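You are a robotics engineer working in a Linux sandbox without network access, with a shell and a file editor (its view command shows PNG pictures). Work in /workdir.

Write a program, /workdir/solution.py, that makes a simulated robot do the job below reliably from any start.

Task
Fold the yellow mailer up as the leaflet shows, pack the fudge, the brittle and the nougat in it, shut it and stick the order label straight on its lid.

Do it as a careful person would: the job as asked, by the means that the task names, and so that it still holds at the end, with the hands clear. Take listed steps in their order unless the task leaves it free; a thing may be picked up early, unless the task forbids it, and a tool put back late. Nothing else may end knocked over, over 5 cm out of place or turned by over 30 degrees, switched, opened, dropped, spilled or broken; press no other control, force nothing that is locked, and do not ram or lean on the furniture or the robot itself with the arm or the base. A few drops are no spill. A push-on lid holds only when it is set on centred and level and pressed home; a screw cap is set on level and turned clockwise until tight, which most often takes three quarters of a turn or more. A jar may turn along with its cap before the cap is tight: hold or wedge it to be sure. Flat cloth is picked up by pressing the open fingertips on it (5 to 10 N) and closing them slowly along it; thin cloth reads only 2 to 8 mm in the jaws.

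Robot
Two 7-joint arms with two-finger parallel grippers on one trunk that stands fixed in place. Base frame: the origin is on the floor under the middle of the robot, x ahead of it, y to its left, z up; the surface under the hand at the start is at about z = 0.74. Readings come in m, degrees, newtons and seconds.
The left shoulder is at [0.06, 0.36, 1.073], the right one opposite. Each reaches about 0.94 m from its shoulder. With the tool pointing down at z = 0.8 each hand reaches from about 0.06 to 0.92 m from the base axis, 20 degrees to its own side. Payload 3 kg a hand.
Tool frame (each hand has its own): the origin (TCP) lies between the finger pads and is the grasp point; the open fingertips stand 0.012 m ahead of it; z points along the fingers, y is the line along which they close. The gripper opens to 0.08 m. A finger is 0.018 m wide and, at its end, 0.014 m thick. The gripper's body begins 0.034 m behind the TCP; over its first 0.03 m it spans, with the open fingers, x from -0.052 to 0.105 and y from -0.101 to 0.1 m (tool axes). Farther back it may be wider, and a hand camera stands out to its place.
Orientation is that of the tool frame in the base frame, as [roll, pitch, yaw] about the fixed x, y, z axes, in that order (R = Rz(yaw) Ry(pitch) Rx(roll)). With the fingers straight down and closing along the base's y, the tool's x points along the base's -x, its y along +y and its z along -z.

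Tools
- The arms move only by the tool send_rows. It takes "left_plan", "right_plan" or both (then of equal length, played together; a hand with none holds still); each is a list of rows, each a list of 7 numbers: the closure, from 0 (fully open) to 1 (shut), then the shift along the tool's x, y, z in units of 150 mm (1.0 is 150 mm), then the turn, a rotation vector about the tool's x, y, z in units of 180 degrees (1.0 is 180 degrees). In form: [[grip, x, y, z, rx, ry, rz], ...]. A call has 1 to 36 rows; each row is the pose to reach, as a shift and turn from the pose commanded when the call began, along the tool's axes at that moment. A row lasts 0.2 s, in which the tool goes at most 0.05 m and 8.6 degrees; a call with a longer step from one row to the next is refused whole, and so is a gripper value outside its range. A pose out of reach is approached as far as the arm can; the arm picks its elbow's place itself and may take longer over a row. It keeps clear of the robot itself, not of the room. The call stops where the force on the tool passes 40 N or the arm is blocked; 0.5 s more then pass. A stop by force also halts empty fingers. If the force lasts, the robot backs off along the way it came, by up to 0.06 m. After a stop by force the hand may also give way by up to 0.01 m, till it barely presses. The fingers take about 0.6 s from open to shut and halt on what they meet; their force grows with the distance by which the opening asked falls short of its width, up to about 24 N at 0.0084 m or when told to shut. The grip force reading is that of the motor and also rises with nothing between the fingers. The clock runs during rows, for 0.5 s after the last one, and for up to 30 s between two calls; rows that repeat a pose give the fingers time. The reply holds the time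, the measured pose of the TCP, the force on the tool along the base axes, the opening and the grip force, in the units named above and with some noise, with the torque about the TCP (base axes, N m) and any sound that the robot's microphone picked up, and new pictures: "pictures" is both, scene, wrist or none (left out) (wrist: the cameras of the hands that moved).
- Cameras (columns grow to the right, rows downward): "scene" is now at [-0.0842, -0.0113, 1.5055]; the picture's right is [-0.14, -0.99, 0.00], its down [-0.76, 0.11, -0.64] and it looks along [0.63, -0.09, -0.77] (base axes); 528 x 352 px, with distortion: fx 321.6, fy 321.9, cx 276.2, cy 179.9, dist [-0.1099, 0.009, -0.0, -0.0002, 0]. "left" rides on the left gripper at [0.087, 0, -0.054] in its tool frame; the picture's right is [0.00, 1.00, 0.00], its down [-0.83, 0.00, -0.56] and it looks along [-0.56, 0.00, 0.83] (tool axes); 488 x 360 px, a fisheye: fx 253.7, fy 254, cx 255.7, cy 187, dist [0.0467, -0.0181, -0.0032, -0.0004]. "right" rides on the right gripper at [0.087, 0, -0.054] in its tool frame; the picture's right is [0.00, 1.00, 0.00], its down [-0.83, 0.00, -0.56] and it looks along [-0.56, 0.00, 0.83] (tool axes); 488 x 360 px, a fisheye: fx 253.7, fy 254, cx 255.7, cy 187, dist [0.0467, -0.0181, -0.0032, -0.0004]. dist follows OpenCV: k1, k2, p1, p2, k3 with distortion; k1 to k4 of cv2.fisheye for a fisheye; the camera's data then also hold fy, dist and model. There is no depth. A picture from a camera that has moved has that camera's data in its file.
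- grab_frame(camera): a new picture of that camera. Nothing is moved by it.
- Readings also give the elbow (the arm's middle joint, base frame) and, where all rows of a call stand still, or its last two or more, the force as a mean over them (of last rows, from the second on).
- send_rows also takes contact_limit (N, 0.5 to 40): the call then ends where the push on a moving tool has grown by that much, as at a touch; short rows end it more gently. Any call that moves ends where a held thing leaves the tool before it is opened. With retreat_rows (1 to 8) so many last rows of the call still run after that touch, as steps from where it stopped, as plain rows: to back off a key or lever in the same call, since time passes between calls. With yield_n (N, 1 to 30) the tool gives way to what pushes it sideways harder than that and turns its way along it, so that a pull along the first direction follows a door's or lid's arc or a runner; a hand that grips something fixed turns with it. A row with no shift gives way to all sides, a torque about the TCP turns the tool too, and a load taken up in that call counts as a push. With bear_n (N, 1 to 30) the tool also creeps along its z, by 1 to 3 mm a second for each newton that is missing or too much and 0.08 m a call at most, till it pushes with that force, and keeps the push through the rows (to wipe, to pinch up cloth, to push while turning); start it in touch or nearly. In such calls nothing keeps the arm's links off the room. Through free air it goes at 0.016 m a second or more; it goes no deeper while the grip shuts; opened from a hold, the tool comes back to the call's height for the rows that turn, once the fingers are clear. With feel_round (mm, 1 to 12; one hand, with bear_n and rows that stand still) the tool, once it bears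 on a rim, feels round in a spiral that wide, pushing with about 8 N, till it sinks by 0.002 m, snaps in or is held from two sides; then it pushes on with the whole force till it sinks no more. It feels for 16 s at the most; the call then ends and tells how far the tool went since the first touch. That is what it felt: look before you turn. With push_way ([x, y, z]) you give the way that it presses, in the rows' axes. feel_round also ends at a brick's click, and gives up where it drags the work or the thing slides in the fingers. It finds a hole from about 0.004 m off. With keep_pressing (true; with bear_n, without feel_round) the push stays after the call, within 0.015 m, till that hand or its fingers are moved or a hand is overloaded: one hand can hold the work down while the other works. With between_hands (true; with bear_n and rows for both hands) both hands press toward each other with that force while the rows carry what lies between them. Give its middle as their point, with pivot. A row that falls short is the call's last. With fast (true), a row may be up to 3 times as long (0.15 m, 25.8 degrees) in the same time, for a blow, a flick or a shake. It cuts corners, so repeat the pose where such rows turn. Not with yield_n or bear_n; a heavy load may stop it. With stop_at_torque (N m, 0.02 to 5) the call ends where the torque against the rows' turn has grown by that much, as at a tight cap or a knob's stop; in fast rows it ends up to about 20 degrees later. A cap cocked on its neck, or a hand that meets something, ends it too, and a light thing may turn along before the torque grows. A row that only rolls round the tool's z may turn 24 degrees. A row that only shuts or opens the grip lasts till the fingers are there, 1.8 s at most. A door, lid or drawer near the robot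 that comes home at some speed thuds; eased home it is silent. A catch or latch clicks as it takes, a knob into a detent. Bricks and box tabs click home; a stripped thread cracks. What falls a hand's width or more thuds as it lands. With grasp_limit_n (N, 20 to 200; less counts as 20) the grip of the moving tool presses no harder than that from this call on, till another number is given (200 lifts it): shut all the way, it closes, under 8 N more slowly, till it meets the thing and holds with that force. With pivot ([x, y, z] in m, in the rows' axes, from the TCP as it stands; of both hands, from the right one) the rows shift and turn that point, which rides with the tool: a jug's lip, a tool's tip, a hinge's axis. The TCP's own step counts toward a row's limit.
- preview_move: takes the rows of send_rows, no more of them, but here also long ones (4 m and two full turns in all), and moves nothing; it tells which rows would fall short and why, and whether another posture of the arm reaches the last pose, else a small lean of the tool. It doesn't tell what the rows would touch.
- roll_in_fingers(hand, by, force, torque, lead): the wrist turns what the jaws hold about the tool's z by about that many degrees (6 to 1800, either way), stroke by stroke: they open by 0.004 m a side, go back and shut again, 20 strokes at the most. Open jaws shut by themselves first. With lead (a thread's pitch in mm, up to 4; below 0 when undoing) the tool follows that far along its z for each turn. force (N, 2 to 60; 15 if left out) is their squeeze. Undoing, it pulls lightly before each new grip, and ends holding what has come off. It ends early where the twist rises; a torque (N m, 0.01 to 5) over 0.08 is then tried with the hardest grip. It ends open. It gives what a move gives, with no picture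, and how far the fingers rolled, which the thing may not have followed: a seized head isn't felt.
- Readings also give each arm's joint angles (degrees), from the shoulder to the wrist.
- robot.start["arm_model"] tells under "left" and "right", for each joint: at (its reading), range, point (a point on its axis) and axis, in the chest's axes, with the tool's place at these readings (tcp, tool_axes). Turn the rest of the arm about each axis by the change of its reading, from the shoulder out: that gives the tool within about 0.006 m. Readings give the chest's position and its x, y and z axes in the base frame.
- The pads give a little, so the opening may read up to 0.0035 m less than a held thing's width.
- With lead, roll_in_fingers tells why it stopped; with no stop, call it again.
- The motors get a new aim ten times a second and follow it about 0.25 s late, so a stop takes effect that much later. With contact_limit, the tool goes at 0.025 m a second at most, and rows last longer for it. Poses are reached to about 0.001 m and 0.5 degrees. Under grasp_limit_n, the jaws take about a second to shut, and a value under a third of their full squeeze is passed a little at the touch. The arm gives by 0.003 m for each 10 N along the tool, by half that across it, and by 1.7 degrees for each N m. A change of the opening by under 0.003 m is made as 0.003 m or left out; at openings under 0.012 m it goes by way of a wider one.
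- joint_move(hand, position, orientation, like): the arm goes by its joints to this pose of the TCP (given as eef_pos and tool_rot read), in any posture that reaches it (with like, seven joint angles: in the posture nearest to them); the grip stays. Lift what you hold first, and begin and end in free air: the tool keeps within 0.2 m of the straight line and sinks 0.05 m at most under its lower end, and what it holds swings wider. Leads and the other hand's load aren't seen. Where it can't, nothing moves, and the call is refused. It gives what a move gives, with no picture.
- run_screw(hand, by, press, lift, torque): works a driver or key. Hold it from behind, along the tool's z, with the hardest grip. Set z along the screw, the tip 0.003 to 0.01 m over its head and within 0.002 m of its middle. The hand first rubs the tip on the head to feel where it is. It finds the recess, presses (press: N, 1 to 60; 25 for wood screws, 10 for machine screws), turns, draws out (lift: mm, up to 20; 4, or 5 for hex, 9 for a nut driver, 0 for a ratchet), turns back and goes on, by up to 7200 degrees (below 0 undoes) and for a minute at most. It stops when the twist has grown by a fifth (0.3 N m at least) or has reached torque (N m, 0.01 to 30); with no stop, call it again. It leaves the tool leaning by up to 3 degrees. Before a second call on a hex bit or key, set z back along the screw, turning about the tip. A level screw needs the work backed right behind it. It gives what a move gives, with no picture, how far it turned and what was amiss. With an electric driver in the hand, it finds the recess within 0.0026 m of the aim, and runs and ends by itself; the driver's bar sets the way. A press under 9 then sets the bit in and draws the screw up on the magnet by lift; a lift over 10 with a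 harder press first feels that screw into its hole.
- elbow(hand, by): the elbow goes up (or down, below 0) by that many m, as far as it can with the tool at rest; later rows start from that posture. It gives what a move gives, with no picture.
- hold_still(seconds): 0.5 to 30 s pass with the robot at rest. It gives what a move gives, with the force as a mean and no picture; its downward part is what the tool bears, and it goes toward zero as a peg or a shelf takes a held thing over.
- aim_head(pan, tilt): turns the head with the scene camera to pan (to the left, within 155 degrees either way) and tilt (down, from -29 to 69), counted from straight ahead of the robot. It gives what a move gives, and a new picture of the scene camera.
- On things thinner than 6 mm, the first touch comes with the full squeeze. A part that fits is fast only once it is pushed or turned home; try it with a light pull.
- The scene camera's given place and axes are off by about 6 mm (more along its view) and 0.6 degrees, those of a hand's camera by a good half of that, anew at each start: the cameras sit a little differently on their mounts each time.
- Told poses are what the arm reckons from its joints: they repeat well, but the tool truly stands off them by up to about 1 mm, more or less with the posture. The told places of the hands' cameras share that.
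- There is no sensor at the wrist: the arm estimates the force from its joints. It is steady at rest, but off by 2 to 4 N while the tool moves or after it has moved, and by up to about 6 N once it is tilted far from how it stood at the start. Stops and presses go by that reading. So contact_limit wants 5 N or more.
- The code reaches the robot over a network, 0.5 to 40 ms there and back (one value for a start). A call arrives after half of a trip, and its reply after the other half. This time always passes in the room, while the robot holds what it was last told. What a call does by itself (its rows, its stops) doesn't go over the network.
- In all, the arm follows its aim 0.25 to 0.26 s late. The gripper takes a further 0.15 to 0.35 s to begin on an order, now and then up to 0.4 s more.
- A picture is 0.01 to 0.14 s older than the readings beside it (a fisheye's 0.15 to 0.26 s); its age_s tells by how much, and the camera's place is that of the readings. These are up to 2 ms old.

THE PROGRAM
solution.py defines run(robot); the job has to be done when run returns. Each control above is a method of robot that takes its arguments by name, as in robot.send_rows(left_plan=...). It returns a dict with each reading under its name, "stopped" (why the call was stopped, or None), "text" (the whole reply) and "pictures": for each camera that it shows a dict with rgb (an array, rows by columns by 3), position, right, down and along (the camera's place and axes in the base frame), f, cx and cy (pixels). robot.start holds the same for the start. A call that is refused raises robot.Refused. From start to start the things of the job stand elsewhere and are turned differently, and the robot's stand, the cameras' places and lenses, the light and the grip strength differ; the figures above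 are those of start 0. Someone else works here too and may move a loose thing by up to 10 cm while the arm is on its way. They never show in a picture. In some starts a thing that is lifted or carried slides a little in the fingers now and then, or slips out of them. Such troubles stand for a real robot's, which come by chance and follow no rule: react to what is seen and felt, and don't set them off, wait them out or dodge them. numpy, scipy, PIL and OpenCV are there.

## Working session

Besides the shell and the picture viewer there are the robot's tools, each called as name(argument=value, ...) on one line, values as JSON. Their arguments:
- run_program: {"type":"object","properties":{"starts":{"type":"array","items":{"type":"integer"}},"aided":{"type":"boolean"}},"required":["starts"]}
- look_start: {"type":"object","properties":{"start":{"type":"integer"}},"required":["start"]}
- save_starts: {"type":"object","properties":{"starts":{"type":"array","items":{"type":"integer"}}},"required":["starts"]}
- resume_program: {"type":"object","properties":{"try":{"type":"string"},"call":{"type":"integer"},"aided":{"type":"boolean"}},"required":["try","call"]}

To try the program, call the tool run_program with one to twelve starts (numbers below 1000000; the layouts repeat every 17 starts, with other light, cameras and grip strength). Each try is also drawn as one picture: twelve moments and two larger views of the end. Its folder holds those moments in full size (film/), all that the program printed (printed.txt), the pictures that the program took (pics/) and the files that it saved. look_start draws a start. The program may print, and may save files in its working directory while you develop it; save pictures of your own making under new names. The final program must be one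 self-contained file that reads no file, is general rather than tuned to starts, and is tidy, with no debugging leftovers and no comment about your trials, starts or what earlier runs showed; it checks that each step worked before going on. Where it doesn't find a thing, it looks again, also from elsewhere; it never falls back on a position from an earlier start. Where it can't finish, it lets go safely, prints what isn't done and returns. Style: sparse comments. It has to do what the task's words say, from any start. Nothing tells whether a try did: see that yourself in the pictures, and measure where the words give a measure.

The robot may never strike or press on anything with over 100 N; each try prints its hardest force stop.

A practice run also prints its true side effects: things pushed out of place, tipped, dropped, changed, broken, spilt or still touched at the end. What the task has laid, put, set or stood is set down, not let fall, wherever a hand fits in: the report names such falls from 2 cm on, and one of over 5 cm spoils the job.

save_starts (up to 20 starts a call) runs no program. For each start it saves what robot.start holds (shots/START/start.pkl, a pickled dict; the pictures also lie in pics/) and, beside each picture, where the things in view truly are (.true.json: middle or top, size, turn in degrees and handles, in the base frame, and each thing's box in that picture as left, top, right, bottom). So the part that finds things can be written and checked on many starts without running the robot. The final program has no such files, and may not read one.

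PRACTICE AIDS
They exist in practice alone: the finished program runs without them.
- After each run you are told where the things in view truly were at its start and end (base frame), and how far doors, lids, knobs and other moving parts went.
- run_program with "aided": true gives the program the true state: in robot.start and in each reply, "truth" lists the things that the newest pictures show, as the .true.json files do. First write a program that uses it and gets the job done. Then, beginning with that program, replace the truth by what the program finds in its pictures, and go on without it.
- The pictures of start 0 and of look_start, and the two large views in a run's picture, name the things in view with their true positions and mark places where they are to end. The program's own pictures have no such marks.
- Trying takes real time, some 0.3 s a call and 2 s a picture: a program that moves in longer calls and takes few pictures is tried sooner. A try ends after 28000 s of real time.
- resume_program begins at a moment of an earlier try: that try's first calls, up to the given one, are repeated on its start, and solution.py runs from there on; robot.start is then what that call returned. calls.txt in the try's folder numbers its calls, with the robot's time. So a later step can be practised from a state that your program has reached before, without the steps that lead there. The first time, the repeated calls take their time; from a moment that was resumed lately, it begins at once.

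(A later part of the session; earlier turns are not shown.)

run_program(starts=[0,1,2,3,4,5,6,7,8,9,10,11])

```text
start 0: the program ran to its end; ended at 153 s after 66 calls; force stops 3, the hardest at 55 N; side effects: none; picture: runs/062_start0/film.png
truly, at the start (base frame, m): yellow mailer middle [0.667, -0.172, 0.741], turned 67.0 degrees; fudge middle [0.442, 0.135, 0.748], turned 175.0 degrees; yellow mailer inside top [0.663, -0.17, 0.743], turned 67.0 degrees; brittle middle [0.559, 0.17, 0.748], turned 162.0 degrees; nougat middle [0.637, 0.235, 0.748], turned 87.0 degrees; order label middle [0.476, -0.45, 0.815], turned -90.0 degrees; yellow mailer right inner wall middle [0.743, 0.006, 0.741], turned to 0.0 degrees (shut 90.0, open 0.0); yellow mailer right back ear middle [0.634, -0.026, 0.741], turned to 0.0 degrees (shut 90.0, open 0.0); yellow mailer right lid wing middle [0.547, -0.002, 0.741], turned to 0.0 degrees (shut 90.0, open 0.0); yellow mailer right wall top middle [0.73, -0.024, 0.741], turned to 0.0 degrees (shut 90.0, open 0.0); yellow mailer right outer wall middle [0.717, -0.054, 0.741], turned to -0.0 degrees (shut 90.0, open 0.0); label feeder middle [0.519, -0.45, 0.777], turned -90.0 degrees; yellow mailer left back ear middle [0.539, -0.249, 0.741], turned to 0.0 degrees (shut 90.0, open 0.0); yellow mailer left lid wing middle [0.461, -0.202, 0.741], turned to 0.0 degrees (shut 90.0, open 0.0); yellow mailer left wall top middle [0.603, -0.32, 0.741], turned to 0.0 degrees (shut 90.0, open 0.0); yellow mailer left inner wall middle [0.59, -0.349, 0.741], turned to 0.0 degrees (shut 90.0, open 0.0)
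truly, at the end (base frame, m): yellow mailer middle [0.667, -0.172, 0.741], turned 67.0 degrees; fudge middle [0.442, 0.135, 0.748], turned 175.0 degrees; yellow mailer inside top [0.663, -0.17, 0.743], turned 67.0 degrees; brittle middle [0.559, 0.17, 0.748], turned 162.0 degrees; nougat middle [0.637, 0.235, 0.748], turned 87.0 degrees; order label middle [0.476, -0.45, 0.815], turned -90.0 degrees; label feeder middle [0.519, -0.45, 0.777], turned -90.0 degrees; yellow mailer left lid wing middle [0.461, -0.202, 0.741], turned to 0.0 degrees (shut 90.0, open 0.0); yellow mailer left back ear middle [0.539, -0.249, 0.741], turned to 0.0 degrees (shut 90.0, open 0.0); yellow mailer left inner wall middle [0.59, -0.349, 0.741], turned to 0.0 degrees (shut 90.0, open 0.0); yellow mailer left wall top middle [0.603, -0.32, 0.741], turned to 0.0 degrees (shut 90.0, open 0.0); yellow mailer left outer wall middle [0.616, -0.289, 0.741], turned to -0.0 degrees (shut 90.0, open 0.0); yellow mailer lid middle [0.505, -0.103, 0.741], turned to -0.0 degrees (shut 90.0, open 0.0); yellow mailer tuck flap middle [0.429, -0.07, 0.741], turned to -0.0 degrees (shut 90.0, open 0.0); yellow mailer back wall middle [0.585, -0.137, 0.741], turned to -0.0 degrees (shut 90.0, open 0.0); yellow mailer left front ear middle [0.699, -0.317, 0.741], turned to -0.0 degrees (shut 90.0, open 0.0)
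truly, parts that move: yellow mailer right inner wall turns from 90 (shut) to 0 (open) degrees: 0 at the start, 0 to 0 on the way, 0 at the end; yellow mailer right back ear turns from 90 (shut) to 0 (open) degrees: 0 at the start, 0 to 0 on the way, 0 at the end; yellow mailer right lid wing turns from 90 (shut) to 0 (open) degrees: 0 at the start, 0 to 0 on the way, 0 at the end; yellow mailer right wall top turns from 90 (shut) to 0 (open) degrees: 0 at the start, 0 to 0 on the way, 0 at the end; yellow mailer right outer wall turns from 90 (shut) to 0 (open) degrees: -0 at the start, -0 to -0 on the way, -0 at the end; yellow mailer left back ear turns from 90 (shut) to 0 (open) degrees: 0 at the start, 0 to 0 on the way, 0 at the end; yellow mailer left lid wing turns from 90 (shut) to 0 (open) degrees: 0 at the start, 0 to 0 on the way, 0 at the end; yellow mailer left wall top turns from 90 (shut) to 0 (open) degrees: 0 at the start, 0 to 0 on the way, 0 at the end

start 1: the program ran to its end; ended at 143 s after 67 calls; force stops 4, the hardest at 51 N; side effects: none; picture: runs/062_start1/film.png
truly, at the start (base frame, m): yellow mailer middle [0.448, 0.045, 0.741], turned -98.0 degrees; fudge middle [0.524, 0.357, 0.748], turned -118.0 degrees; yellow mailer inside top [0.452, 0.044, 0.743], turned -98.0 degrees; brittle middle [0.658, 0.246, 0.748], turned -119.0 degrees; nougat middle [0.367, 0.327, 0.748], turned 128.0 degrees; order label middle [0.411, -0.335, 0.815], turned -90.0 degrees; yellow mailer left inner wall middle [0.474, 0.236, 0.741], turned to 0.0 degrees (shut 90.0, open 0.0); yellow mailer left wall top middle [0.47, 0.204, 0.741], turned to 0.0 degrees (shut 90.0, open 0.0); yellow mailer left outer wall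 middle [0.466, 0.172, 0.741], turned to -0.0 degrees (shut 90.0, open 0.0); yellow mailer left back ear middle [0.551, 0.153, 0.741], turned to 0.0 degrees (shut 90.0, open 0.0); yellow mailer right lid wing middle [0.609, -0.087, 0.741], turned to 0.0 degrees (shut 90.0, open 0.0); yellow mailer right back ear middle [0.519, -0.087, 0.741], turned to 0.0 degrees (shut 90.0, open 0.0); yellow mailer left front ear middle [0.378, 0.176, 0.741], turned to -0.0 degrees (shut 90.0, open 0.0); yellow mailer lid middle [0.622, 0.021, 0.741], turned to -0.0 degrees (shut 90.0, open 0.0); yellow mailer left lid wing middle [0.638, 0.129, 0.741], turned to 0.0 degrees (shut 90.0, open 0.0); yellow mailer tuck flap middle [0.705, 0.01, 0.741], turned to -0.0 degrees (shut 90.0, open 0.0)
truly, at the end (base frame, m): yellow mailer middle [0.448, 0.045, 0.741], turned -98.0 degrees; fudge middle [0.524, 0.357, 0.748], turned -118.0 degrees; yellow mailer inside top [0.452, 0.044, 0.743], turned -98.0 degrees; brittle middle [0.658, 0.246, 0.748], turned -119.0 degrees; nougat middle [0.367, 0.327, 0.748], turned 128.0 degrees; order label middle [0.411, -0.335, 0.815], turned -90.0 degrees; label feeder middle [0.454, -0.335, 0.777], turned -90.0 degrees; yellow mailer right lid wing middle [0.609, -0.087, 0.741], turned to 0.0 degrees (shut 90.0, open 0.0); yellow mailer right back ear middle [0.519, -0.087, 0.741], turned to 0.0 degrees (shut 90.0, open 0.0); yellow mailer right inner wall middle [0.423, -0.147, 0.741], turned to 0.0 degrees (shut 90.0, open 0.0); yellow mailer right wall top middle [0.427, -0.115, 0.741], turned to 0.0 degrees (shut 90.0, open 0.0); yellow mailer right outer wall middle [0.431, -0.082, 0.741], turned to -0.0 degrees (shut 90.0, open 0.0);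 yellow mailer lid middle [0.622, 0.021, 0.741], turned to -0.0 degrees (shut 90.0, open 0.0); yellow mailer left wall top middle [0.47, 0.204, 0.741], turned to 0.0 degrees (shut 90.0, open 0.0); yellow mailer tuck flap middle [0.705, 0.01, 0.741], turned to -0.0 degrees (shut 90.0, open 0.0); yellow mailer left outer wall middle [0.466, 0.172, 0.741], turned to -0.0 degrees (shut 90.0, open 0.0)
truly, parts that move: yellow mailer left inner wall turns from 90 (shut) to 0 (open) degrees: 0 at the start, 0 to 0 on the way, 0 at the end; yellow mailer left wall top turns from 90 (shut) to 0 (open) degrees: 0 at the start, 0 to 0 on the way, 0 at the end; yellow mailer left outer wall turns from 90 (shut) to 0 (open) degrees: -0 at the start, -0 to -0 on the way, -0 at the end; yellow mailer left back ear turns from 90 (shut) to 0 (open) degrees: 0 at the start, 0 to 0 on the way, 0 at the end; yellow mailer right lid wing turns from 90 (shut) to 0 (open) degrees: 0 at the start, 0 to 0 on the way, 0 at the end; yellow mailer right back ear turns from 90 (shut) to 0 (open) degrees: 0 at the start, 0 to 0 on the way, 0 at the end; yellow mailer left front ear turns from 90 (shut) to 0 (open) degrees: -0 at the start, -0 to -0 on the way, -0 at the end; yellow mailer lid turns from 90 (shut) to 0 (open) degrees: -0 at the start, -0 to -0 on the way, -0 at the end

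start 2: the program ran to its end; ended at 183 s after 71 calls; force stops 5, the hardest at 50 N; side effects: none; picture: runs/062_start2/film.png
truly, at the start (base frame, m): yellow mailer middle [0.526, -0.197, 0.741], turned -86.0 degrees; fudge middle [0.398, 0.11, 0.748], turned -161.0 degrees; yellow mailer inside top [0.53, -0.197, 0.743], turned -86.0 degrees; brittle middle [0.562, 0.176, 0.748], turned 29.0 degrees; nougat middle [0.71, 0.135, 0.748], turned -116.0 degrees; order label middle [0.62, -0.479, 0.815], turned -62.0 degrees; yellow mailer right front ear middle [0.448, -0.324, 0.741], turned to -0.0 degrees (shut 90.0, open 0.0); yellow mailer right outer wall middle [0.535, -0.325, 0.741], turned to -0.0 degrees (shut 90.0, open 0.0); yellow mailer front wall middle [0.438, -0.203, 0.741], turned to 0.0 degrees (shut 90.0, open 0.0); yellow mailer right wall top middle [0.537, -0.357, 0.741], turned to 0.0 degrees (shut 90.0, open 0.0); yellow mailer right inner wall middle [0.54, -0.39, 0.741], turned to 0.0 degrees (shut 90.0, open 0.0); yellow mailer left inner wall middle [0.512, -0.004, 0.741], turned to 0.0 degrees (shut 90.0, open 0.0); yellow mailer left wall top middle [0.515, -0.037, 0.741], turned to 0.0 degrees (shut 90.0, open 0.0); yellow mailer right back ear middle [0.622, -0.312, 0.741], turned to 0.0 degrees (shut 90.0, open 0.0); yellow mailer left outer wall middle [0.517, -0.069, 0.741], turned to -0.0 degrees (shut 90.0, open 0.0); yellow mailer back wall middle [0.615, -0.191, 0.741], turned to -0.0 degrees (shut 90.0, open 0.0)
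truly, at the end (base frame, m): yellow mailer middle [0.526, -0.197, 0.741], turned -86.0 degrees; fudge middle [0.398, 0.11, 0.748], turned -161.0 degrees; yellow mailer inside top [0.53, -0.197, 0.743], turned -86.0 degrees; brittle middle [0.562, 0.176, 0.748], turned 29.0 degrees; nougat middle [0.71, 0.135, 0.748], turned -116.0 degrees; order label middle [0.62, -0.479, 0.815], turned -62.0 degrees; yellow mailer back wall middle [0.615, -0.191, 0.741], turned to -0.0 degrees (shut 90.0, open 0.0); yellow mailer lid middle [0.701, -0.185, 0.741], turned to -0.0 degrees (shut 90.0, open 0.0); yellow mailer left back ear middle [0.604, -0.07, 0.741], turned to 0.0 degrees (shut 90.0, open 0.0); yellow mailer left lid wing middle [0.694, -0.076, 0.741], turned to 0.0 degrees (shut 90.0, open 0.0); yellow mailer left outer wall middle [0.517, -0.069, 0.741], turned to -0.0 degrees (shut 90.0, open 0.0); yellow mailer tuck flap middle [0.784, -0.179, 0.741], turned to -0.0 degrees (shut 90.0, open 0.0); yellow mailer right lid wing middle [0.71, -0.293, 0.741], turned to 0.0 degrees (shut 90.0, open 0.0); yellow mailer right back ear middle [0.622, -0.312, 0.741], turned to 0.0 degrees (shut 90.0, open 0.0); yellow mailer left wall top middle [0.515, -0.037, 0.741], turned to 0.0 degrees (shut 90.0, open 0.0); yellow mailer left inner wall middle [0.512, -0.004, 0.741], turned to 0.0 degrees (shut 90.0, open 0.0)
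truly, parts that move: yellow mailer right front ear turns from 90 (shut) to 0 (open) degrees: -0 at the start, -0 to -0 on the way, -0 at the end; yellow mailer right outer wall turns from 90 (shut) to 0 (open) degrees: -0 at the start, -0 to -0 on the way, -0 at the end; yellow mailer front wall turns from 90 (shut) to 0 (open) degrees: 0 at the start, 0 to 0 on the way, 0 at the end; yellow mailer right wall top turns from 90 (shut) to 0 (open) degrees: 0 at the start, 0 to 0 on the way, 0 at the end; yellow mailer right inner wall turns from 90 (shut) to 0 (open) degrees: 0 at the start, 0 to 0 on the way, 0 at the end; yellow mailer left inner wall turns from 90 (shut) to 0 (open) degrees: 0 at the start, 0 to 0 on the way, 0 at the end; yellow mailer left wall top turns from 90 (shut) to 0 (open) degrees: 0 at the start, 0 to 0 on the way, 0 at the end; yellow mailer right back ear turns from 90 (shut) to 0 (open) degrees: 0 at the start, 0 to 0 on the way, 0 at the end

start 3: the program ran to its end; ended at 178 s after 70 calls; force stops 4, the hardest at 59 N; side effects: none; picture: runs/062_start3/film.png
truly, at the start (base frame, m): yellow mailer middle [0.605, 0.025, 0.741], turned -128.0 degrees; fudge middle [0.521, 0.269, 0.748], turned 133.0 degrees; yellow mailer inside top [0.608, 0.023, 0.743], turned -128.0 degrees; brittle middle [0.753, 0.376, 0.748], turned 63.0 degrees; nougat middle [0.67, 0.332, 0.748], turned 104.0 degrees; order label middle [0.496, -0.343, 0.815], turned -89.0 degrees; yellow mailer left front ear middle [0.61, 0.174, 0.741], turned to -0.0 degrees (shut 90.0, open 0.0); yellow mailer left inner wall middle [0.723, 0.178, 0.741], turned to 0.0 degrees (shut 90.0, open 0.0); yellow mailer left wall top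 middle [0.703, 0.153, 0.741], turned to 0.0 degrees (shut 90.0, open 0.0); label feeder middle [0.539, -0.343, 0.777], turned -89.0 degrees; yellow mailer left outer wall middle [0.683, 0.127, 0.741], turned to -0.0 degrees (shut 90.0, open 0.0); yellow mailer right back ear middle [0.6, -0.124, 0.741], turned to 0.0 degrees (shut 90.0, open 0.0); yellow mailer right lid wing middle [0.679, -0.169, 0.741], turned to 0.0 degrees (shut 90.0, open 0.0); yellow mailer right inner wall middle [0.487, -0.128, 0.741], turned to 0.0 degrees (shut 90.0, open 0.0); yellow mailer right wall top middle [0.507, -0.102, 0.741], turned to 0.0 degrees (shut 90.0, open 0.0); yellow mailer right outer wall middle [0.527, -0.076, 0.741], turned to -0.0 degrees (shut 90.0, open 0.0)
truly, at the end (base frame, m): yellow mailer middle [0.605, 0.025, 0.741], turned -128.0 degrees; fudge middle [0.521, 0.269, 0.748], turned 133.0 degrees; yellow mailer inside top [0.608, 0.023, 0.743], turned -128.0 degrees; brittle middle [0.753, 0.376, 0.748], turned 63.0 degrees; nougat middle [0.67, 0.332, 0.748], turned 104.0 degrees; order label middle [0.496, -0.343, 0.815], turned -89.0 degrees; yellow mailer right inner wall middle [0.487, -0.128, 0.741], turned to 0.0 degrees (shut 90.0, open 0.0); yellow mailer right wall top middle [0.507, -0.102, 0.741], turned to 0.0 degrees (shut 90.0, open 0.0); yellow mailer left front ear middle [0.61, 0.174, 0.741], turned to -0.0 degrees (shut 90.0, open 0.0); yellow mailer right back ear middle [0.6, -0.124, 0.741], turned to 0.0 degrees (shut 90.0, open 0.0); yellow mailer right outer wall middle [0.527, -0.076, 0.741], turned to -0.0 degrees (shut 90.0, open 0.0); label feeder middle [0.539, -0.343, 0.777], turned -89.0 degrees; yellow mailer right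 lid wing middle [0.679, -0.169, 0.741], turned to 0.0 degrees (shut 90.0, open 0.0); yellow mailer right front ear middle [0.462, -0.018, 0.741], turned to -0.0 degrees (shut 90.0, open 0.0); yellow mailer left wall top middle [0.703, 0.153, 0.741], turned to 0.0 degrees (shut 90.0, open 0.0); yellow mailer left inner wall middle [0.723, 0.178, 0.741], turned to 0.0 degrees (shut 90.0, open 0.0)
truly, parts that move: yellow mailer left front ear turns from 90 (shut) to 0 (open) degrees: -0 at the start, -0 to -0 on the way, -0 at the end; yellow mailer left inner wall turns from 90 (shut) to 0 (open) degrees: 0 at the start, 0 to 0 on the way, 0 at the end; yellow mailer left wall top turns from 90 (shut) to 0 (open) degrees: 0 at the start, 0 to 0 on the way, 0 at the end; yellow mailer left outer wall turns from 90 (shut) to 0 (open) degrees: -0 at the start, -0 to -0 on the way, -0 at the end; yellow mailer right back ear turns from 90 (shut) to 0 (open) degrees: 0 at the start, 0 to 0 on the way, 0 at the end; yellow mailer right lid wing turns from 90 (shut) to 0 (open) degrees: 0 at the start, 0 to 0 on the way, 0 at the end; yellow mailer right inner wall turns from 90 (shut) to 0 (open) degrees: 0 at the start, 0 to 0 on the way, 0 at the end; yellow mailer right wall top turns from 90 (shut) to 0 (open) degrees: 0 at the start, 0 to 0 on the way, 0 at the end

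start 4: the program ran to its end; ended at 162 s after 67 calls; force stops 7, the hardest at 44 N; side effects: none; picture: runs/062_start4/film.png
truly, at the start (base frame, m): yellow mailer middle [0.574, 0.106, 0.741], turned -108.0 degrees; fudge middle [0.719, 0.424, 0.748], turned 169.0 degrees; yellow mailer inside top [0.578, 0.104, 0.743], turned -108.0 degrees; brittle middle [0.425, 0.297, 0.748], turned -116.0 degrees; nougat middle [0.564, 0.4, 0.748], turned 142.0 degrees; order label middle [0.695, -0.242, 0.815], turned -107.0 degrees; yellow mailer right inner wall middle [0.514, -0.078, 0.741], turned to 0.0 degrees (shut 90.0, open 0.0); yellow mailer right wall top middle [0.524, -0.047, 0.741], turned to 0.0 degrees (shut 90.0, open 0.0); yellow mailer right outer wall middle [0.534, -0.016, 0.741], turned to -0.0 degrees (shut 90.0, open 0.0); yellow mailer right back ear middle [0.619, -0.037, 0.741], turned to 0.0 degrees (shut 90.0, open 0.0); yellow mailer left front ear middle [0.529, 0.248, 0.741], turned to -0.0 degrees (shut 90.0, open 0.0); yellow mailer right front ear middle [0.454, 0.018, 0.741], turned to -0.0 degrees (shut 90.0, open 0.0); yellow mailer right lid wing middle [0.708, -0.053, 0.741], turned to 0.0 degrees (shut 90.0, open 0.0); yellow mailer left inner wall middle [0.634, 0.289, 0.741], turned to 0.0 degrees (shut 90.0, open 0.0); label feeder middle [0.736, -0.254, 0.777], turned -107.0 degrees; yellow mailer left wall top middle [0.624, 0.259, 0.741], turned to 0.0 degrees (shut 90.0, open 0.0)
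truly, at the end (base frame, m): yellow mailer middle [0.574, 0.106, 0.741], turned -108.0 degrees; fudge middle [0.719, 0.424, 0.748], turned 169.0 degrees; yellow mailer inside top [0.578, 0.104, 0.743], turned -108.0 degrees; brittle middle [0.425, 0.297, 0.748], turned -116.0 degrees; nougat middle [0.564, 0.4, 0.748], turned 142.0 degrees; order label middle [0.695, -0.242, 0.815], turned -107.0 degrees; label feeder middle [0.736, -0.254, 0.777], turned -107.0 degrees; yellow mailer right inner wall middle [0.514, -0.078, 0.741], turned to 0.0 degrees (shut 90.0, open 0.0); yellow mailer right back ear middle [0.619, -0.037, 0.741], turned to 0.0 degrees (shut 90.0, open 0.0); yellow mailer right wall top middle [0.524, -0.047, 0.741], turned to 0.0 degrees (shut 90.0, open 0.0); yellow mailer right lid wing middle [0.708, -0.053, 0.741], turned to 0.0 degrees (shut 90.0, open 0.0); yellow mailer right outer wall middle [0.534, -0.016, 0.741], turned to -0.0 degrees (shut 90.0, open 0.0); yellow mailer left front ear middle [0.529, 0.248, 0.741], turned to -0.0 degrees (shut 90.0, open 0.0); yellow mailer right front ear middle [0.454, 0.018, 0.741], turned to -0.0 degrees (shut 90.0, open 0.0); yellow mailer back wall middle [0.658, 0.078, 0.741], turned to -0.0 degrees (shut 90.0, open 0.0); yellow mailer lid middle [0.741, 0.051, 0.741], turned to -0.0 degrees (shut 90.0, open 0.0)
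truly, parts that move: yellow mailer right inner wall turns from 90 (shut) to 0 (open) degrees: 0 at the start, 0 to 0 on the way, 0 at the end; yellow mailer right wall top turns from 90 (shut) to 0 (open) degrees: 0 at the start, 0 to 0 on the way, 0 at the end; yellow mailer right outer wall turns from 90 (shut) to 0 (open) degrees: -0 at the start, -0 to -0 on the way, -0 at the end; yellow mailer right back ear turns from 90 (shut) to 0 (open) degrees: 0 at the start, 0 to 0 on the way, 0 at the end; yellow mailer left front ear turns from 90 (shut) to 0 (open) degrees: -0 at the start, -0 to -0 on the way, -0 at the end; yellow mailer right front ear turns from 90 (shut) to 0 (open) degrees: -0 at the start, -0 to -0 on the way, -0 at the end; yellow mailer right lid wing turns from 90 (shut) to 0 (open) degrees: 0 at the start, 0 to 0 on the way, 0 at the end; yellow mailer left inner wall turns from 90 (shut) to 0 (open) degrees: 0 at the start, 0 to 0 on the way, 0 at the end

start 5: the program ran to its end; ended at 166 s after 70 calls; force stops 1, the hardest at 40 N; side effects: none; picture: runs/062_start5/film.png
truly, at the start (base frame, m): yellow mailer middle [0.553, -0.051, 0.741], turned -121.0 degrees; fudge middle [0.465, 0.278, 0.748], turned 129.0 degrees; yellow mailer inside top [0.556, -0.053, 0.743], turned -121.0 degrees; brittle middle [0.669, 0.245, 0.748], turned 178.0 degrees; nougat middle [0.722, 0.14, 0.748], turned -38.0 degrees; order label middle [0.581, -0.374, 0.815], turned -67.0 degrees; label feeder middle [0.621, -0.357, 0.777], turned -67.0 degrees; yellow mailer right lid wing middle [0.647, -0.236, 0.741], turned to 0.0 degrees (shut 90.0, open 0.0); yellow mailer right back ear middle [0.564, -0.2, 0.741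], turned to 0.0 degrees (shut 90.0, open 0.0); yellow mailer left front ear middle [0.541, 0.098, 0.741], turned to -0.0 degrees (shut 90.0, open 0.0); yellow mailer right wall top middle [0.469, -0.189, 0.741], turned to 0.0 degrees (shut 90.0, open 0.0); yellow mailer right inner wall middle [0.452, -0.216, 0.741], turned to 0.0 degrees (shut 90.0, open 0.0); yellow mailer right outer wall middle [0.486, -0.161, 0.741], turned to -0.0 degrees (shut 90.0, open 0.0); yellow mailer lid middle [0.703, -0.142, 0.741], turned to -0.0 degrees (shut 90.0, open 0.0); yellow mailer back wall middle [0.629, -0.097, 0.741], turned to -0.0 degrees (shut 90.0, open 0.0); yellow mailer left inner wall middle [0.653, 0.114, 0.741], turned to 0.0 degrees (shut 90.0, open 0.0)
truly, at the end (base frame, m): yellow mailer middle [0.553, -0.051, 0.741], turned -121.0 degrees; fudge middle [0.465, 0.278, 0.748], turned 129.0 degrees; yellow mailer inside top [0.556, -0.053, 0.743], turned -121.0 degrees; brittle middle [0.669, 0.245, 0.748], turned 178.0 degrees; nougat middle [0.722, 0.14, 0.748], turned -38.0 degrees; order label middle [0.581, -0.374, 0.815], turned -67.0 degrees; yellow mailer right back ear middle [0.564, -0.2, 0.741], turned to 0.0 degrees (shut 90.0, open 0.0); yellow mailer right outer wall middle [0.486, -0.161, 0.741], turned to -0.0 degrees (shut 90.0, open 0.0); yellow mailer right wall top middle [0.469, -0.189, 0.741], turned to 0.0 degrees (shut 90.0, open 0.0); yellow mailer right inner wall middle [0.452, -0.216, 0.741], turned to 0.0 degrees (shut 90.0, open 0.0); label feeder middle [0.621, -0.357, 0.777], turned -67.0 degrees; yellow mailer right lid wing middle [0.647, -0.236, 0.741], turned to 0.0 degrees (shut 90.0, open 0.0); yellow mailer right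 front ear middle [0.415, -0.109, 0.741], turned to -0.0 degrees (shut 90.0, open 0.0); yellow mailer back wall middle [0.629, -0.097, 0.741], turned to -0.0 degrees (shut 90.0, open 0.0); yellow mailer lid middle [0.703, -0.142, 0.741], turned to -0.0 degrees (shut 90.0, open 0.0); yellow mailer front wall middle [0.477, -0.005, 0.741], turned to 0.0 degrees (shut 90.0, open 0.0)
truly, parts that move: yellow mailer right lid wing turns from 90 (shut) to 0 (open) degrees: 0 at the start, 0 to 0 on the way, 0 at the end; yellow mailer right back ear turns from 90 (shut) to 0 (open) degrees: 0 at the start, 0 to 0 on the way, 0 at the end; yellow mailer left front ear turns from 90 (shut) to 0 (open) degrees: -0 at the start, -0 to -0 on the way, -0 at the end; yellow mailer right wall top turns from 90 (shut) to 0 (open) degrees: 0 at the start, 0 to 0 on the way, 0 at the end; yellow mailer right inner wall turns from 90 (shut) to 0 (open) degrees: 0 at the start, 0 to 0 on the way, 0 at the end; yellow mailer right outer wall turns from 90 (shut) to 0 (open) degrees: -0 at the start, -0 to -0 on the way, -0 at the end; yellow mailer lid turns from 90 (shut) to 0 (open) degrees: -0 at the start, -0 to -0 on the way, -0 at the end; yellow mailer back wall turns from 90 (shut) to 0 (open) degrees: -0 at the start, -0 to -0 on the way, -0 at the end

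start 6: the program ran to its end; ended at 142 s after 63 calls; force stops 0; side effects: none; picture: runs/062_start6/film.png
truly, at the start (base frame, m): yellow mailer middle [0.479, -0.021, 0.741], turned -76.0 degrees; fudge middle [0.636, 0.371, 0.748], turned 168.0 degrees; yellow mailer inside top [0.483, -0.02, 0.743], turned -76.0 degrees; brittle middle [0.42, 0.389, 0.748], turned 137.0 degrees; nougat middle [0.687, 0.223, 0.748], turned -11.0 degrees; order label middle [0.699, -0.276, 0.815], turned -83.0 degrees; yellow mailer right outer wall middle [0.51, -0.145, 0.741], turned to -0.0 degrees (shut 90.0, open 0.0); yellow mailer right wall top middle [0.518, -0.177, 0.741], turned to 0.0 degrees (shut 90.0, open 0.0); yellow mailer right back ear middle [0.593, -0.117, 0.741], turned to 0.0 degrees (shut 90.0, open 0.0); yellow mailer right inner wall middle [0.526, -0.209, 0.741], turned to 0.0 degrees (shut 90.0, open 0.0); yellow mailer right front ear middle [0.424, -0.16, 0.741], turned to -0.0 degrees (shut 90.0, open 0.0); yellow mailer back wall middle [0.565, 0.0, 0.741], turned to -0.0 degrees (shut 90.0, open 0.0); yellow mailer front wall middle [0.394, -0.043, 0.741], turned to 0.0 degrees (shut 90.0, open 0.0); yellow mailer right lid wing middle [0.677, -0.084, 0.741], turned to 0.0 degrees (shut 90.0, open 0.0); yellow mailer lid middle [0.649, 0.022, 0.741], turned to -0.0 degrees (shut 90.0, open 0.0); yellow mailer left outer wall middle [0.448, 0.103, 0.741], turned to -0.0 degrees (shut 90.0, open 0.0)
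truly, at the end (base frame, m): yellow mailer middle [0.479, -0.021, 0.741], turned -76.0 degrees; fudge middle [0.636, 0.371, 0.748], turned 168.0 degrees; yellow mailer inside top [0.483, -0.02, 0.743], turned -76.0 degrees; brittle middle [0.42, 0.389, 0.748], turned 137.0 degrees; nougat middle [0.687, 0.223, 0.748], turned -11.0 degrees; order label middle [0.699, -0.276, 0.815], turned -83.0 degrees; yellow mailer left outer wall middle [0.448, 0.103, 0.741], turned to -0.0 degrees (shut 90.0, open 0.0); yellow mailer left back ear middle [0.534, 0.118, 0.741], turned to 0.0 degrees (shut 90.0, open 0.0); yellow mailer left wall top middle [0.44, 0.135, 0.741], turned to 0.0 degrees (shut 90.0, open 0.0); yellow mailer left inner wall middle [0.432, 0.166, 0.741], turned to 0.0 degrees (shut 90.0, open 0.0); yellow mailer back wall middle [0.565, 0.0, 0.741], turned to -0.0 degrees (shut 90.0, open 0.0); yellow mailer left front ear middle [0.365, 0.075, 0.741], turned to -0.0 degrees (shut 90.0, open 0.0); yellow mailer left lid wing middle [0.624, 0.127, 0.741], turned to 0.0 degrees (shut 90.0, open 0.0); yellow mailer front wall middle [0.394, -0.043, 0.741], turned to 0.0 degrees (shut 90.0, open 0.0); yellow mailer lid middle [0.649, 0.022, 0.741], turned to -0.0 degrees (shut 90.0, open 0.0); yellow mailer right back ear middle [0.593, -0.117, 0.741], turned to 0.0 degrees (shut 90.0, open 0.0)
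truly, parts that move: yellow mailer right outer wall turns from 90 (shut) to 0 (open) degrees: -0 at the start, -0 to -0 on the way, -0 at the end; yellow mailer right wall top turns from 90 (shut) to 0 (open) degrees: 0 at the start, 0 to 0 on the way, 0 at the end; yellow mailer right back ear turns from 90 (shut) to 0 (open) degrees: 0 at the start, 0 to 0 on the way, 0 at the end; yellow mailer right inner wall turns from 90 (shut) to 0 (open) degrees: 0 at the start, 0 to 0 on the way, 0 at the end; yellow mailer right front ear turns from 90 (shut) to 0 (open) degrees: -0 at the start, -0 to -0 on the way, -0 at the end; yellow mailer back wall turns from 90 (shut) to 0 (open) degrees: -0 at the start, -0 to -0 on the way, -0 at the end; yellow mailer front wall turns from 90 (shut) to 0 (open) degrees: 0 at the start, 0 to 0 on the way, 0 at the end; yellow mailer right lid wing turns from 90 (shut) to 0 (open) degrees: 0 at the start, 0 to 0 on the way, 0 at the end

start 7: the program ran to its end; ended at 168 s after 68 calls; force stops 4, the hardest at 63 N; side effects: none; picture: runs/062_start7/film.png
truly, at the start (base frame, m): yellow mailer middle [0.574, -0.169, 0.741], turned 21.0 degrees; fudge middle [0.637, 0.288, 0.748], turned 57.0 degrees; yellow mailer inside top [0.572, -0.165, 0.743], turned 21.0 degrees; brittle middle [0.532, 0.251, 0.748], turned -60.0 degrees; nougat middle [0.494, 0.144, 0.748], turned 41.0 degrees; order label middle [0.634, -0.478, 0.815], turned -111.0 degrees; yellow mailer front wall middle [0.606, -0.251, 0.741], turned to 0.0 degrees (shut 90.0, open 0.0); yellow mailer left front ear middle [0.493, -0.294, 0.741], turned to -0.0 degrees (shut 90.0, open 0.0); label feeder middle [0.674, -0.494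, 0.777], turned -111.0 degrees; yellow mailer tuck flap middle [0.48, 0.072, 0.741], turned to -0.0 degrees (shut 90.0, open 0.0); yellow mailer left outer wall middle [0.455, -0.215, 0.741], turned to -0.0 degrees (shut 90.0, open 0.0); yellow mailer left wall top middle [0.424, -0.227, 0.741], turned to -0.0 degrees (shut 90.0, open 0.0); yellow mailer right lid wing middle [0.611, 0.035, 0.741], turned to 0.0 degrees (shut 90.0, open 0.0); yellow mailer right front ear middle [0.718, -0.206, 0.741], turned to -0.0 degrees (shut 90.0, open 0.0); yellow mailer left inner wall middle [0.394, -0.239, 0.741], turned to -0.0 degrees (shut 90.0, open 0.0); yellow mailer lid middle [0.51, -0.005, 0.741], turned to -0.0 degrees (shut 90.0, open 0.0)
truly, at the end (base frame, m): yellow mailer middle [0.574, -0.169, 0.741], turned 21.0 degrees; fudge middle [0.637, 0.288, 0.748], turned 57.0 degrees; yellow mailer inside top [0.572, -0.165, 0.743], turned 21.0 degrees; brittle middle [0.532, 0.251, 0.748], turned -60.0 degrees; nougat middle [0.494, 0.144, 0.748], turned 41.0 degrees; order label middle [0.634, -0.478, 0.815], turned -111.0 degrees; yellow mailer tuck flap middle [0.48, 0.072, 0.741], turned to -0.0 degrees (shut 90.0, open 0.0); yellow mailer lid middle [0.51, -0.005, 0.741], turned to -0.0 degrees (shut 90.0, open 0.0); yellow mailer right lid wing middle [0.611, 0.035, 0.741], turned to 0.0 degrees (shut 90.0, open 0.0); yellow mailer left lid wing middle [0.409, -0.044, 0.741], turned to 0.0 degrees (shut 90.0, open 0.0); yellow mailer back wall middle [0.542, -0.086, 0.741], turned to -0.0 degrees (shut 90.0, open 0.0); yellow mailer right back ear middle [0.655, -0.044, 0.741], turned to 0.0 degrees (shut 90.0, open 0.0); yellow mailer left inner wall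 middle [0.394, -0.239, 0.741], turned to -0.0 degrees (shut 90.0, open 0.0); yellow mailer left front ear middle [0.493, -0.294, 0.741], turned to -0.0 degrees (shut 90.0, open 0.0); yellow mailer left back ear middle [0.429, -0.131, 0.741], turned to 0.0 degrees (shut 90.0, open 0.0); yellow mailer left wall top middle [0.424, -0.227, 0.741], turned to -0.0 degrees (shut 90.0, open 0.0)
truly, parts that move: yellow mailer front wall turns from 90 (shut) to 0 (open) degrees: 0 at the start, 0 to 0 on the way, 0 at the end; yellow mailer left front ear turns from 90 (shut) to 0 (open) degrees: -0 at the start, -0 to -0 on the way, -0 at the end; yellow mailer tuck flap turns from 90 (shut) to 0 (open) degrees: -0 at the start, -0 to -0 on the way, -0 at the end; yellow mailer left outer wall turns from 90 (shut) to 0 (open) degrees: -0 at the start, -0 to -0 on the way, -0 at the end; yellow mailer left wall top turns from 90 (shut) to 0 (open) degrees: -0 at the start, -0 to -0 on the way, -0 at the end; yellow mailer right lid wing turns from 90 (shut) to 0 (open) degrees: 0 at the start, 0 to 0 on the way, 0 at the end; yellow mailer right front ear turns from 90 (shut) to 0 (open) degrees: -0 at the start, -0 to -0 on the way, -0 at the end; yellow mailer left inner wall turns from 90 (shut) to 0 (open) degrees: -0 at the start, -0 to -0 on the way, -0 at the end

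start 8: the program ran to its end; ended at 149 s after 64 calls; force stops 2, the hardest at 44 N; side effects: none; picture: runs/062_start8/film.png
truly, at the start (base frame, m): yellow mailer middle [0.556, 0.114, 0.741], turned 174.0 degrees; fudge middle [0.411, 0.294, 0.748], turned 172.0 degrees; yellow mailer inside top [0.556, 0.11, 0.743], turned 174.0 degrees; brittle middle [0.407, 0.403, 0.748], turned -26.0 degrees; nougat middle [0.603, 0.367, 0.748], turned -37.0 degrees; order label middle [0.624, -0.232, 0.815], turned -113.0 degrees; yellow mailer right lid wing middle [0.429, -0.05, 0.741], turned to 0.0 degrees (shut 90.0, open 0.0); yellow mailer lid middle [0.537, -0.061, 0.741], turned to -0.0 degrees (shut 90.0, open 0.0); yellow mailer tuck flap middle [0.528, -0.144, 0.741], turned to -0.0 degrees (shut 90.0, open 0.0); yellow mailer back wall middle [0.546, 0.025, 0.741], turned to -0.0 degrees (shut 90.0, open 0.0); yellow mailer right back ear middle [0.426, 0.04, 0.741], turned to 0.0 degrees (shut 90.0, open 0.0); yellow mailer left lid wing middle [0.645, -0.074, 0.741], turned to 0.0 degrees (shut 90.0, open 0.0); yellow mailer right outer wall middle [0.429, 0.127, 0.741], turned to -0.0 degrees (shut 90.0, open 0.0); yellow mailer left back ear middle [0.667, 0.014, 0.741], turned to 0.0 degrees (shut 90.0, open 0.0); yellow mailer right wall top middle [0.396, 0.131, 0.741], turned to 0.0 degrees (shut 90.0, open 0.0); yellow mailer right inner wall middle [0.364, 0.134, 0.741], turned to 0.0 degrees (shut 90.0, open 0.0)
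truly, at the end (base frame, m): yellow mailer middle [0.556, 0.114, 0.741], turned 174.0 degrees; fudge middle [0.411, 0.294, 0.748], turned 172.0 degrees; yellow mailer inside top [0.556, 0.11, 0.743], turned 174.0 degrees; brittle middle [0.407, 0.403, 0.748], turned -26.0 degrees; nougat middle [0.603, 0.367, 0.748], turned -37.0 degrees; order label middle [0.624, -0.232, 0.815], turned -113.0 degrees; yellow mailer right front ear middle [0.445, 0.213, 0.741], turned to -0.0 degrees (shut 90.0, open 0.0); yellow mailer right wall top middle [0.396, 0.131, 0.741], turned to 0.0 degrees (shut 90.0, open 0.0); yellow mailer right outer wall middle [0.429, 0.127, 0.741], turned to -0.0 degrees (shut 90.0, open 0.0); yellow mailer right inner wall middle [0.364, 0.134, 0.741], turned to 0.0 degrees (shut 90.0, open 0.0); yellow mailer front wall middle [0.565, 0.201, 0.741], turned to 0.0 degrees (shut 90.0, open 0.0); yellow mailer right back ear middle [0.426, 0.04, 0.741], turned to 0.0 degrees (shut 90.0, open 0.0); yellow mailer back wall middle [0.546, 0.025, 0.741], turned to -0.0 degrees (shut 90.0, open 0.0); yellow mailer left front ear middle [0.686, 0.187, 0.741], turned to -0.0 degrees (shut 90.0, open 0.0); yellow mailer left outer wall middle [0.683, 0.1, 0.741], turned to -0.0 degrees (shut 90.0, open 0.0); yellow mailer right lid wing middle [0.429, -0.05, 0.741], turned to 0.0 degrees (shut 90.0, open 0.0)
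truly, parts that move: yellow mailer right lid wing turns from 90 (shut) to 0 (open) degrees: 0 at the start, 0 to 0 on the way, 0 at the end; yellow mailer lid turns from 90 (shut) to 0 (open) degrees: -0 at the start, -0 to -0 on the way, -0 at the end; yellow mailer tuck flap turns from 90 (shut) to 0 (open) degrees: -0 at the start, -0 to -0 on the way, -0 at the end; yellow mailer back wall turns from 90 (shut) to 0 (open) degrees: -0 at the start, -0 to -0 on the way, -0 at the end; yellow mailer right back ear turns from 90 (shut) to 0 (open) degrees: 0 at the start, 0 to 0 on the way, 0 at the end; yellow mailer left lid wing turns from 90 (shut) to 0 (open) degrees: 0 at the start, 0 to 0 on the way, 0 at the end; yellow mailer right outer wall turns from 90 (shut) to 0 (open) degrees: -0 at the start, -0 to -0 on the way, -0 at the end; yellow mailer left back ear turns from 90 (shut) to 0 (open) degrees: 0 at the start, 0 to 0 on the way, 0 at the end

start 9: the program ran to its end; ended at 159 s after 68 calls; force stops 3, the hardest at 49 N; side effects: none; picture: runs/062_start9/film.png
truly, at the start (base frame, m): yellow mailer middle [0.629, -0.001, 0.741], turned -172.0 degrees; fudge middle [0.499, 0.239, 0.748], turned 129.0 degrees; yellow mailer inside top [0.629, -0.005, 0.743], turned -172.0 degrees; brittle middle [0.656, 0.316, 0.748], turned -70.0 degrees; nougat middle [0.496, 0.387, 0.748], turned 102.0 degrees; order label middle [0.46, -0.359, 0.815], turned -112.0 degrees; yellow mailer right back ear middle [0.522, -0.105, 0.741], turned to 0.0 degrees (shut 90.0, open 0.0); yellow mailer right lid wing middle [0.547, -0.192, 0.741], turned to 0.0 degrees (shut 90.0, open 0.0); yellow mailer right outer wall middle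 [0.502, -0.02, 0.741], turned to -0.0 degrees (shut 90.0, open 0.0); yellow mailer back wall middle [0.642, -0.089, 0.741], turned to -0.0 degrees (shut 90.0, open 0.0); yellow mailer right wall top middle [0.469, -0.025, 0.741], turned to 0.0 degrees (shut 90.0, open 0.0); yellow mailer right inner wall middle [0.437, -0.029, 0.741], turned to 0.0 degrees (shut 90.0, open 0.0); yellow mailer lid middle [0.654, -0.175, 0.741], turned to -0.0 degrees (shut 90.0, open 0.0); yellow mailer right front ear middle [0.496, 0.068, 0.741], turned to -0.0 degrees (shut 90.0, open 0.0); yellow mailer tuck flap middle [0.666, -0.257, 0.741], turned to -0.0 degrees (shut 90.0, open 0.0); yellow mailer front wall middle [0.616, 0.086, 0.741], turned to 0.0 degrees (shut 90.0, open 0.0)
truly, at the end (base frame, m): yellow mailer middle [0.629, -0.001, 0.741], turned -172.0 degrees; fudge middle [0.499, 0.239, 0.748], turned 129.0 degrees; yellow mailer inside top [0.629, -0.005, 0.743], turned -172.0 degrees; brittle middle [0.656, 0.316, 0.748], turned -70.0 degrees; nougat middle [0.496, 0.387, 0.748], turned 102.0 degrees; order label middle [0.46, -0.359, 0.815], turned -112.0 degrees; yellow mailer right lid wing middle [0.547, -0.192, 0.741], turned to 0.0 degrees (shut 90.0, open 0.0); yellow mailer lid middle [0.654, -0.175, 0.741], turned to -0.0 degrees (shut 90.0, open 0.0); yellow mailer tuck flap middle [0.666, -0.257, 0.741], turned to -0.0 degrees (shut 90.0, open 0.0); yellow mailer right back ear middle [0.522, -0.105, 0.741], turned to 0.0 degrees (shut 90.0, open 0.0); yellow mailer back wall middle [0.642, -0.089, 0.741], turned to -0.0 degrees (shut 90.0, open 0.0); label feeder middle [0.5, -0.376, 0.777], turned -112.0 degrees; yellow mailer left lid wing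 middle [0.762, -0.16, 0.741], turned to 0.0 degrees (shut 90.0, open 0.0); yellow mailer right outer wall middle [0.502, -0.02, 0.741], turned to -0.0 degrees (shut 90.0, open 0.0); yellow mailer right wall top middle [0.469, -0.025, 0.741], turned to 0.0 degrees (shut 90.0, open 0.0); yellow mailer left back ear middle [0.761, -0.069, 0.741], turned to 0.0 degrees (shut 90.0, open 0.0)
truly, parts that move: yellow mailer right back ear turns from 90 (shut) to 0 (open) degrees: 0 at the start, 0 to 0 on the way, 0 at the end; yellow mailer right lid wing turns from 90 (shut) to 0 (open) degrees: 0 at the start, 0 to 0 on the way, 0 at the end; yellow mailer right outer wall turns from 90 (shut) to 0 (open) degrees: -0 at the start, -0 to -0 on the way, -0 at the end; yellow mailer back wall turns from 90 (shut) to 0 (open) degrees: -0 at the start, -0 to -0 on the way, -0 at the end; yellow mailer right wall top turns from 90 (shut) to 0 (open) degrees: 0 at the start, 0 to 0 on the way, 0 at the end; yellow mailer right inner wall turns from 90 (shut) to 0 (open) degrees: 0 at the start, 0 to 0 on the way, 0 at the end; yellow mailer lid turns from 90 (shut) to 0 (open) degrees: -0 at the start, -0 to -0 on the way, -0 at the end; yellow mailer right front ear turns from 90 (shut) to 0 (open) degrees: -0 at the start, -0 to -0 on the way, -0 at the end

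start 10: the program ran to its end; ended at 147 s after 65 calls; force stops 7, the hardest at 48 N; side effects: none; picture: runs/062_start10/film.png
truly, at the start (base frame, m): yellow mailer middle [0.602, -0.125, 0.741], turned -116.0 degrees; fudge middle [0.742, 0.16, 0.748], turned -169.0 degrees; yellow mailer inside top [0.606, -0.126, 0.743], turned -116.0 degrees; brittle middle [0.523, 0.164, 0.748], turned 145.0 degrees; nougat middle [0.525, 0.255, 0.748], turned 105.0 degrees; order label middle [0.646, -0.436, 0.815], turned -65.0 degrees; yellow mailer right inner wall middle [0.517, -0.298, 0.741], turned to 0.0 degrees (shut 90.0, open 0.0); yellow mailer right wall top middle [0.531, -0.269, 0.741], turned to 0.0 degrees (shut 90.0, open 0.0); label feeder middle [0.685, -0.418, 0.777], turned -65.0 degrees; yellow mailer right outer wall middle [0.546, -0.24, 0.741], turned to -0.0 degrees (shut 90.0, open 0.0); yellow mailer right back ear middle [0.627, -0.272, 0.741], turned to 0.0 degrees (shut 90.0, open 0.0); yellow mailer right front ear middle [0.471, -0.195, 0.741], turned to -0.0 degrees (shut 90.0, open 0.0); yellow mailer right lid wing middle [0.713, -0.3, 0.741], turned to 0.0 degrees (shut 90.0, open 0.0); yellow mailer left front ear middle [0.577, 0.022, 0.741], turned to -0.0 degrees (shut 90.0, open 0.0); yellow mailer left inner wall middle [0.687, 0.049, 0.741], turned to 0.0 degrees (shut 90.0, open 0.0); yellow mailer left wall top middle [0.673, 0.02, 0.741], turned to 0.0 degrees (shut 90.0, open 0.0)
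truly, at the end (base frame, m): yellow mailer middle [0.602, -0.125, 0.741], turned -116.0 degrees; fudge middle [0.742, 0.16, 0.748], turned -169.0 degrees; yellow mailer inside top [0.606, -0.126, 0.743], turned -116.0 degrees; brittle middle [0.523, 0.164, 0.748], turned 145.0 degrees; nougat middle [0.525, 0.255, 0.748], turned 105.0 degrees; order label middle [0.646, -0.436, 0.815], turned -65.0 degrees; yellow mailer right front ear middle [0.471, -0.195, 0.741], turned to -0.0 degrees (shut 90.0, open 0.0); yellow mailer front wall middle [0.523, -0.086, 0.741], turned to 0.0 degrees (shut 90.0, open 0.0); yellow mailer right outer wall middle [0.546, -0.24, 0.741], turned to -0.0 degrees (shut 90.0, open 0.0); yellow mailer right wall top middle [0.531, -0.269, 0.741], turned to 0.0 degrees (shut 90.0, open 0.0); yellow mailer right inner wall middle [0.517, -0.298, 0.741], turned to 0.0 degrees (shut 90.0, open 0.0); yellow mailer right back ear middle [0.627, -0.272, 0.741], turned to 0.0 degrees (shut 90.0, open 0.0); yellow mailer back wall middle [0.682, -0.164, 0.741], turned to -0.0 degrees (shut 90.0, open 0.0); yellow mailer left front ear middle [0.577, 0.022, 0.741], turned to -0.0 degrees (shut 90.0, open 0.0); yellow mailer left outer wall middle [0.659, -0.01, 0.741], turned to -0.0 degrees (shut 90.0, open 0.0); yellow mailer left wall top middle [0.673, 0.02, 0.741], turned to 0.0 degrees (shut 90.0, open 0.0)
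truly, parts that move: yellow mailer right inner wall turns from 90 (shut) to 0 (open) degrees: 0 at the start, 0 to 0 on the way, 0 at the end; yellow mailer right wall top turns from 90 (shut) to 0 (open) degrees: 0 at the start, 0 to 0 on the way, 0 at the end; yellow mailer right outer wall turns from 90 (shut) to 0 (open) degrees: -0 at the start, -0 to -0 on the way, -0 at the end; yellow mailer right back ear turns from 90 (shut) to 0 (open) degrees: 0 at the start, 0 to 0 on the way, 0 at the end; yellow mailer right front ear turns from 90 (shut) to 0 (open) degrees: -0 at the start, -0 to -0 on the way, -0 at the end; yellow mailer right lid wing turns from 90 (shut) to 0 (open) degrees: 0 at the start, 0 to 0 on the way, 0 at the end; yellow mailer left front ear turns from 90 (shut) to 0 (open) degrees: -0 at the start, -0 to -0 on the way, -0 at the end; yellow mailer left inner wall turns from 90 (shut) to 0 (open) degrees: 0 at the start, 0 to 0 on the way, 0 at the end

start 11: the program ran to its end; ended at 176 s after 69 calls; force stops 5, the hardest at 48 N; side effects: none; picture: runs/062_start11/film.png
truly, at the start (base frame, m): yellow mailer middle [0.596, -0.115, 0.741], turned 56.0 degrees; fudge middle [0.453, 0.298, 0.748], turned -141.0 degrees; yellow mailer inside top [0.593, -0.113, 0.743], turned 56.0 degrees; brittle middle [0.794, 0.308, 0.748], turned 82.0 degrees; nougat middle [0.703, 0.177, 0.748], turned 159.0 degrees; order label middle [0.65, -0.382, 0.815], turned -55.0 degrees; label feeder middle [0.685, -0.357, 0.777], turned -55.0 degrees; yellow mailer left front ear middle [0.6, -0.264, 0.741], turned to -0.0 degrees (shut 90.0, open 0.0); yellow mailer front wall middle [0.669, -0.165, 0.741],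 turned to 0.0 degrees (shut 90.0, open 0.0); yellow mailer left outer wall middle [0.524, -0.22, 0.741], turned to -0.0 degrees (shut 90.0, open 0.0); yellow mailer right inner wall middle [0.705, 0.045, 0.741], turned to 0.0 degrees (shut 90.0, open 0.0); yellow mailer left wall top middle [0.506, -0.248, 0.741], turned to 0.0 degrees (shut 90.0, open 0.0); yellow mailer right back ear middle [0.592, 0.034, 0.741], turned to 0.0 degrees (shut 90.0, open 0.0); yellow mailer right lid wing middle [0.512, 0.075, 0.741], turned to 0.0 degrees (shut 90.0, open 0.0); yellow mailer right wall top middle [0.687, 0.018, 0.741], turned to 0.0 degrees (shut 90.0, open 0.0); yellow mailer left inner wall middle [0.487, -0.274, 0.741], turned to 0.0 degrees (shut 90.0, open 0.0)
truly, at the end (base frame, m): yellow mailer middle [0.596, -0.115, 0.741], turned 56.0 degrees; fudge middle [0.453, 0.298, 0.748], turned -141.0 degrees; yellow mailer inside top [0.593, -0.113, 0.743], turned 56.0 degrees; brittle middle [0.794, 0.308, 0.748], turned 82.0 degrees; nougat middle [0.703, 0.177, 0.748], turned 159.0 degrees; order label middle [0.65, -0.382, 0.815], turned -55.0 degrees; yellow mailer left outer wall middle [0.524, -0.22, 0.741], turned to -0.0 degrees (shut 90.0, open 0.0); yellow mailer left wall top middle [0.506, -0.248, 0.741], turned to 0.0 degrees (shut 90.0, open 0.0); yellow mailer left front ear middle [0.6, -0.264, 0.741], turned to -0.0 degrees (shut 90.0, open 0.0); yellow mailer left inner wall middle [0.487, -0.274, 0.741], turned to 0.0 degrees (shut 90.0, open 0.0); yellow mailer left back ear middle [0.456, -0.166, 0.741], turned to 0.0 degrees (shut 90.0, open 0.0); yellow mailer front wall middle [0.669, -0.165, 0.741], turned to 0.0 degrees (shut 90.0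, open 0.0); label feeder middle [0.685, -0.357, 0.777], turned -55.0 degrees; yellow mailer back wall middle [0.523, -0.065, 0.741], turned to -0.0 degrees (shut 90.0, open 0.0); yellow mailer right lid wing middle [0.512, 0.075, 0.741], turned to 0.0 degrees (shut 90.0, open 0.0); yellow mailer left lid wing middle [0.389, -0.105, 0.741], turned to 0.0 degrees (shut 90.0, open 0.0)
truly, parts that move: yellow mailer left front ear turns from 90 (shut) to 0 (open) degrees: -0 at the start, -0 to -0 on the way, -0 at the end; yellow mailer front wall turns from 90 (shut) to 0 (open) degrees: 0 at the start, 0 to 0 on the way, 0 at the end; yellow mailer left outer wall turns from 90 (shut) to 0 (open) degrees: -0 at the start, -0 to -0 on the way, -0 at the end; yellow mailer right inner wall turns from 90 (shut) to 0 (open) degrees: 0 at the start, 0 to 0 on the way, 0 at the end; yellow mailer left wall top turns from 90 (shut) to 0 (open) degrees: 0 at the start, 0 to 0 on the way, 0 at the end; yellow mailer right back ear turns from 90 (shut) to 0 (open) degrees: 0 at the start, 0 to 0 on the way, 0 at the end; yellow mailer right lid wing turns from 90 (shut) to 0 (open) degrees: 0 at the start, 0 to 0 on the way, 0 at the end; yellow mailer right wall top turns from 90 (shut) to 0 (open) degrees: 0 at the start, 0 to 0 on the way, 0 at the end
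```

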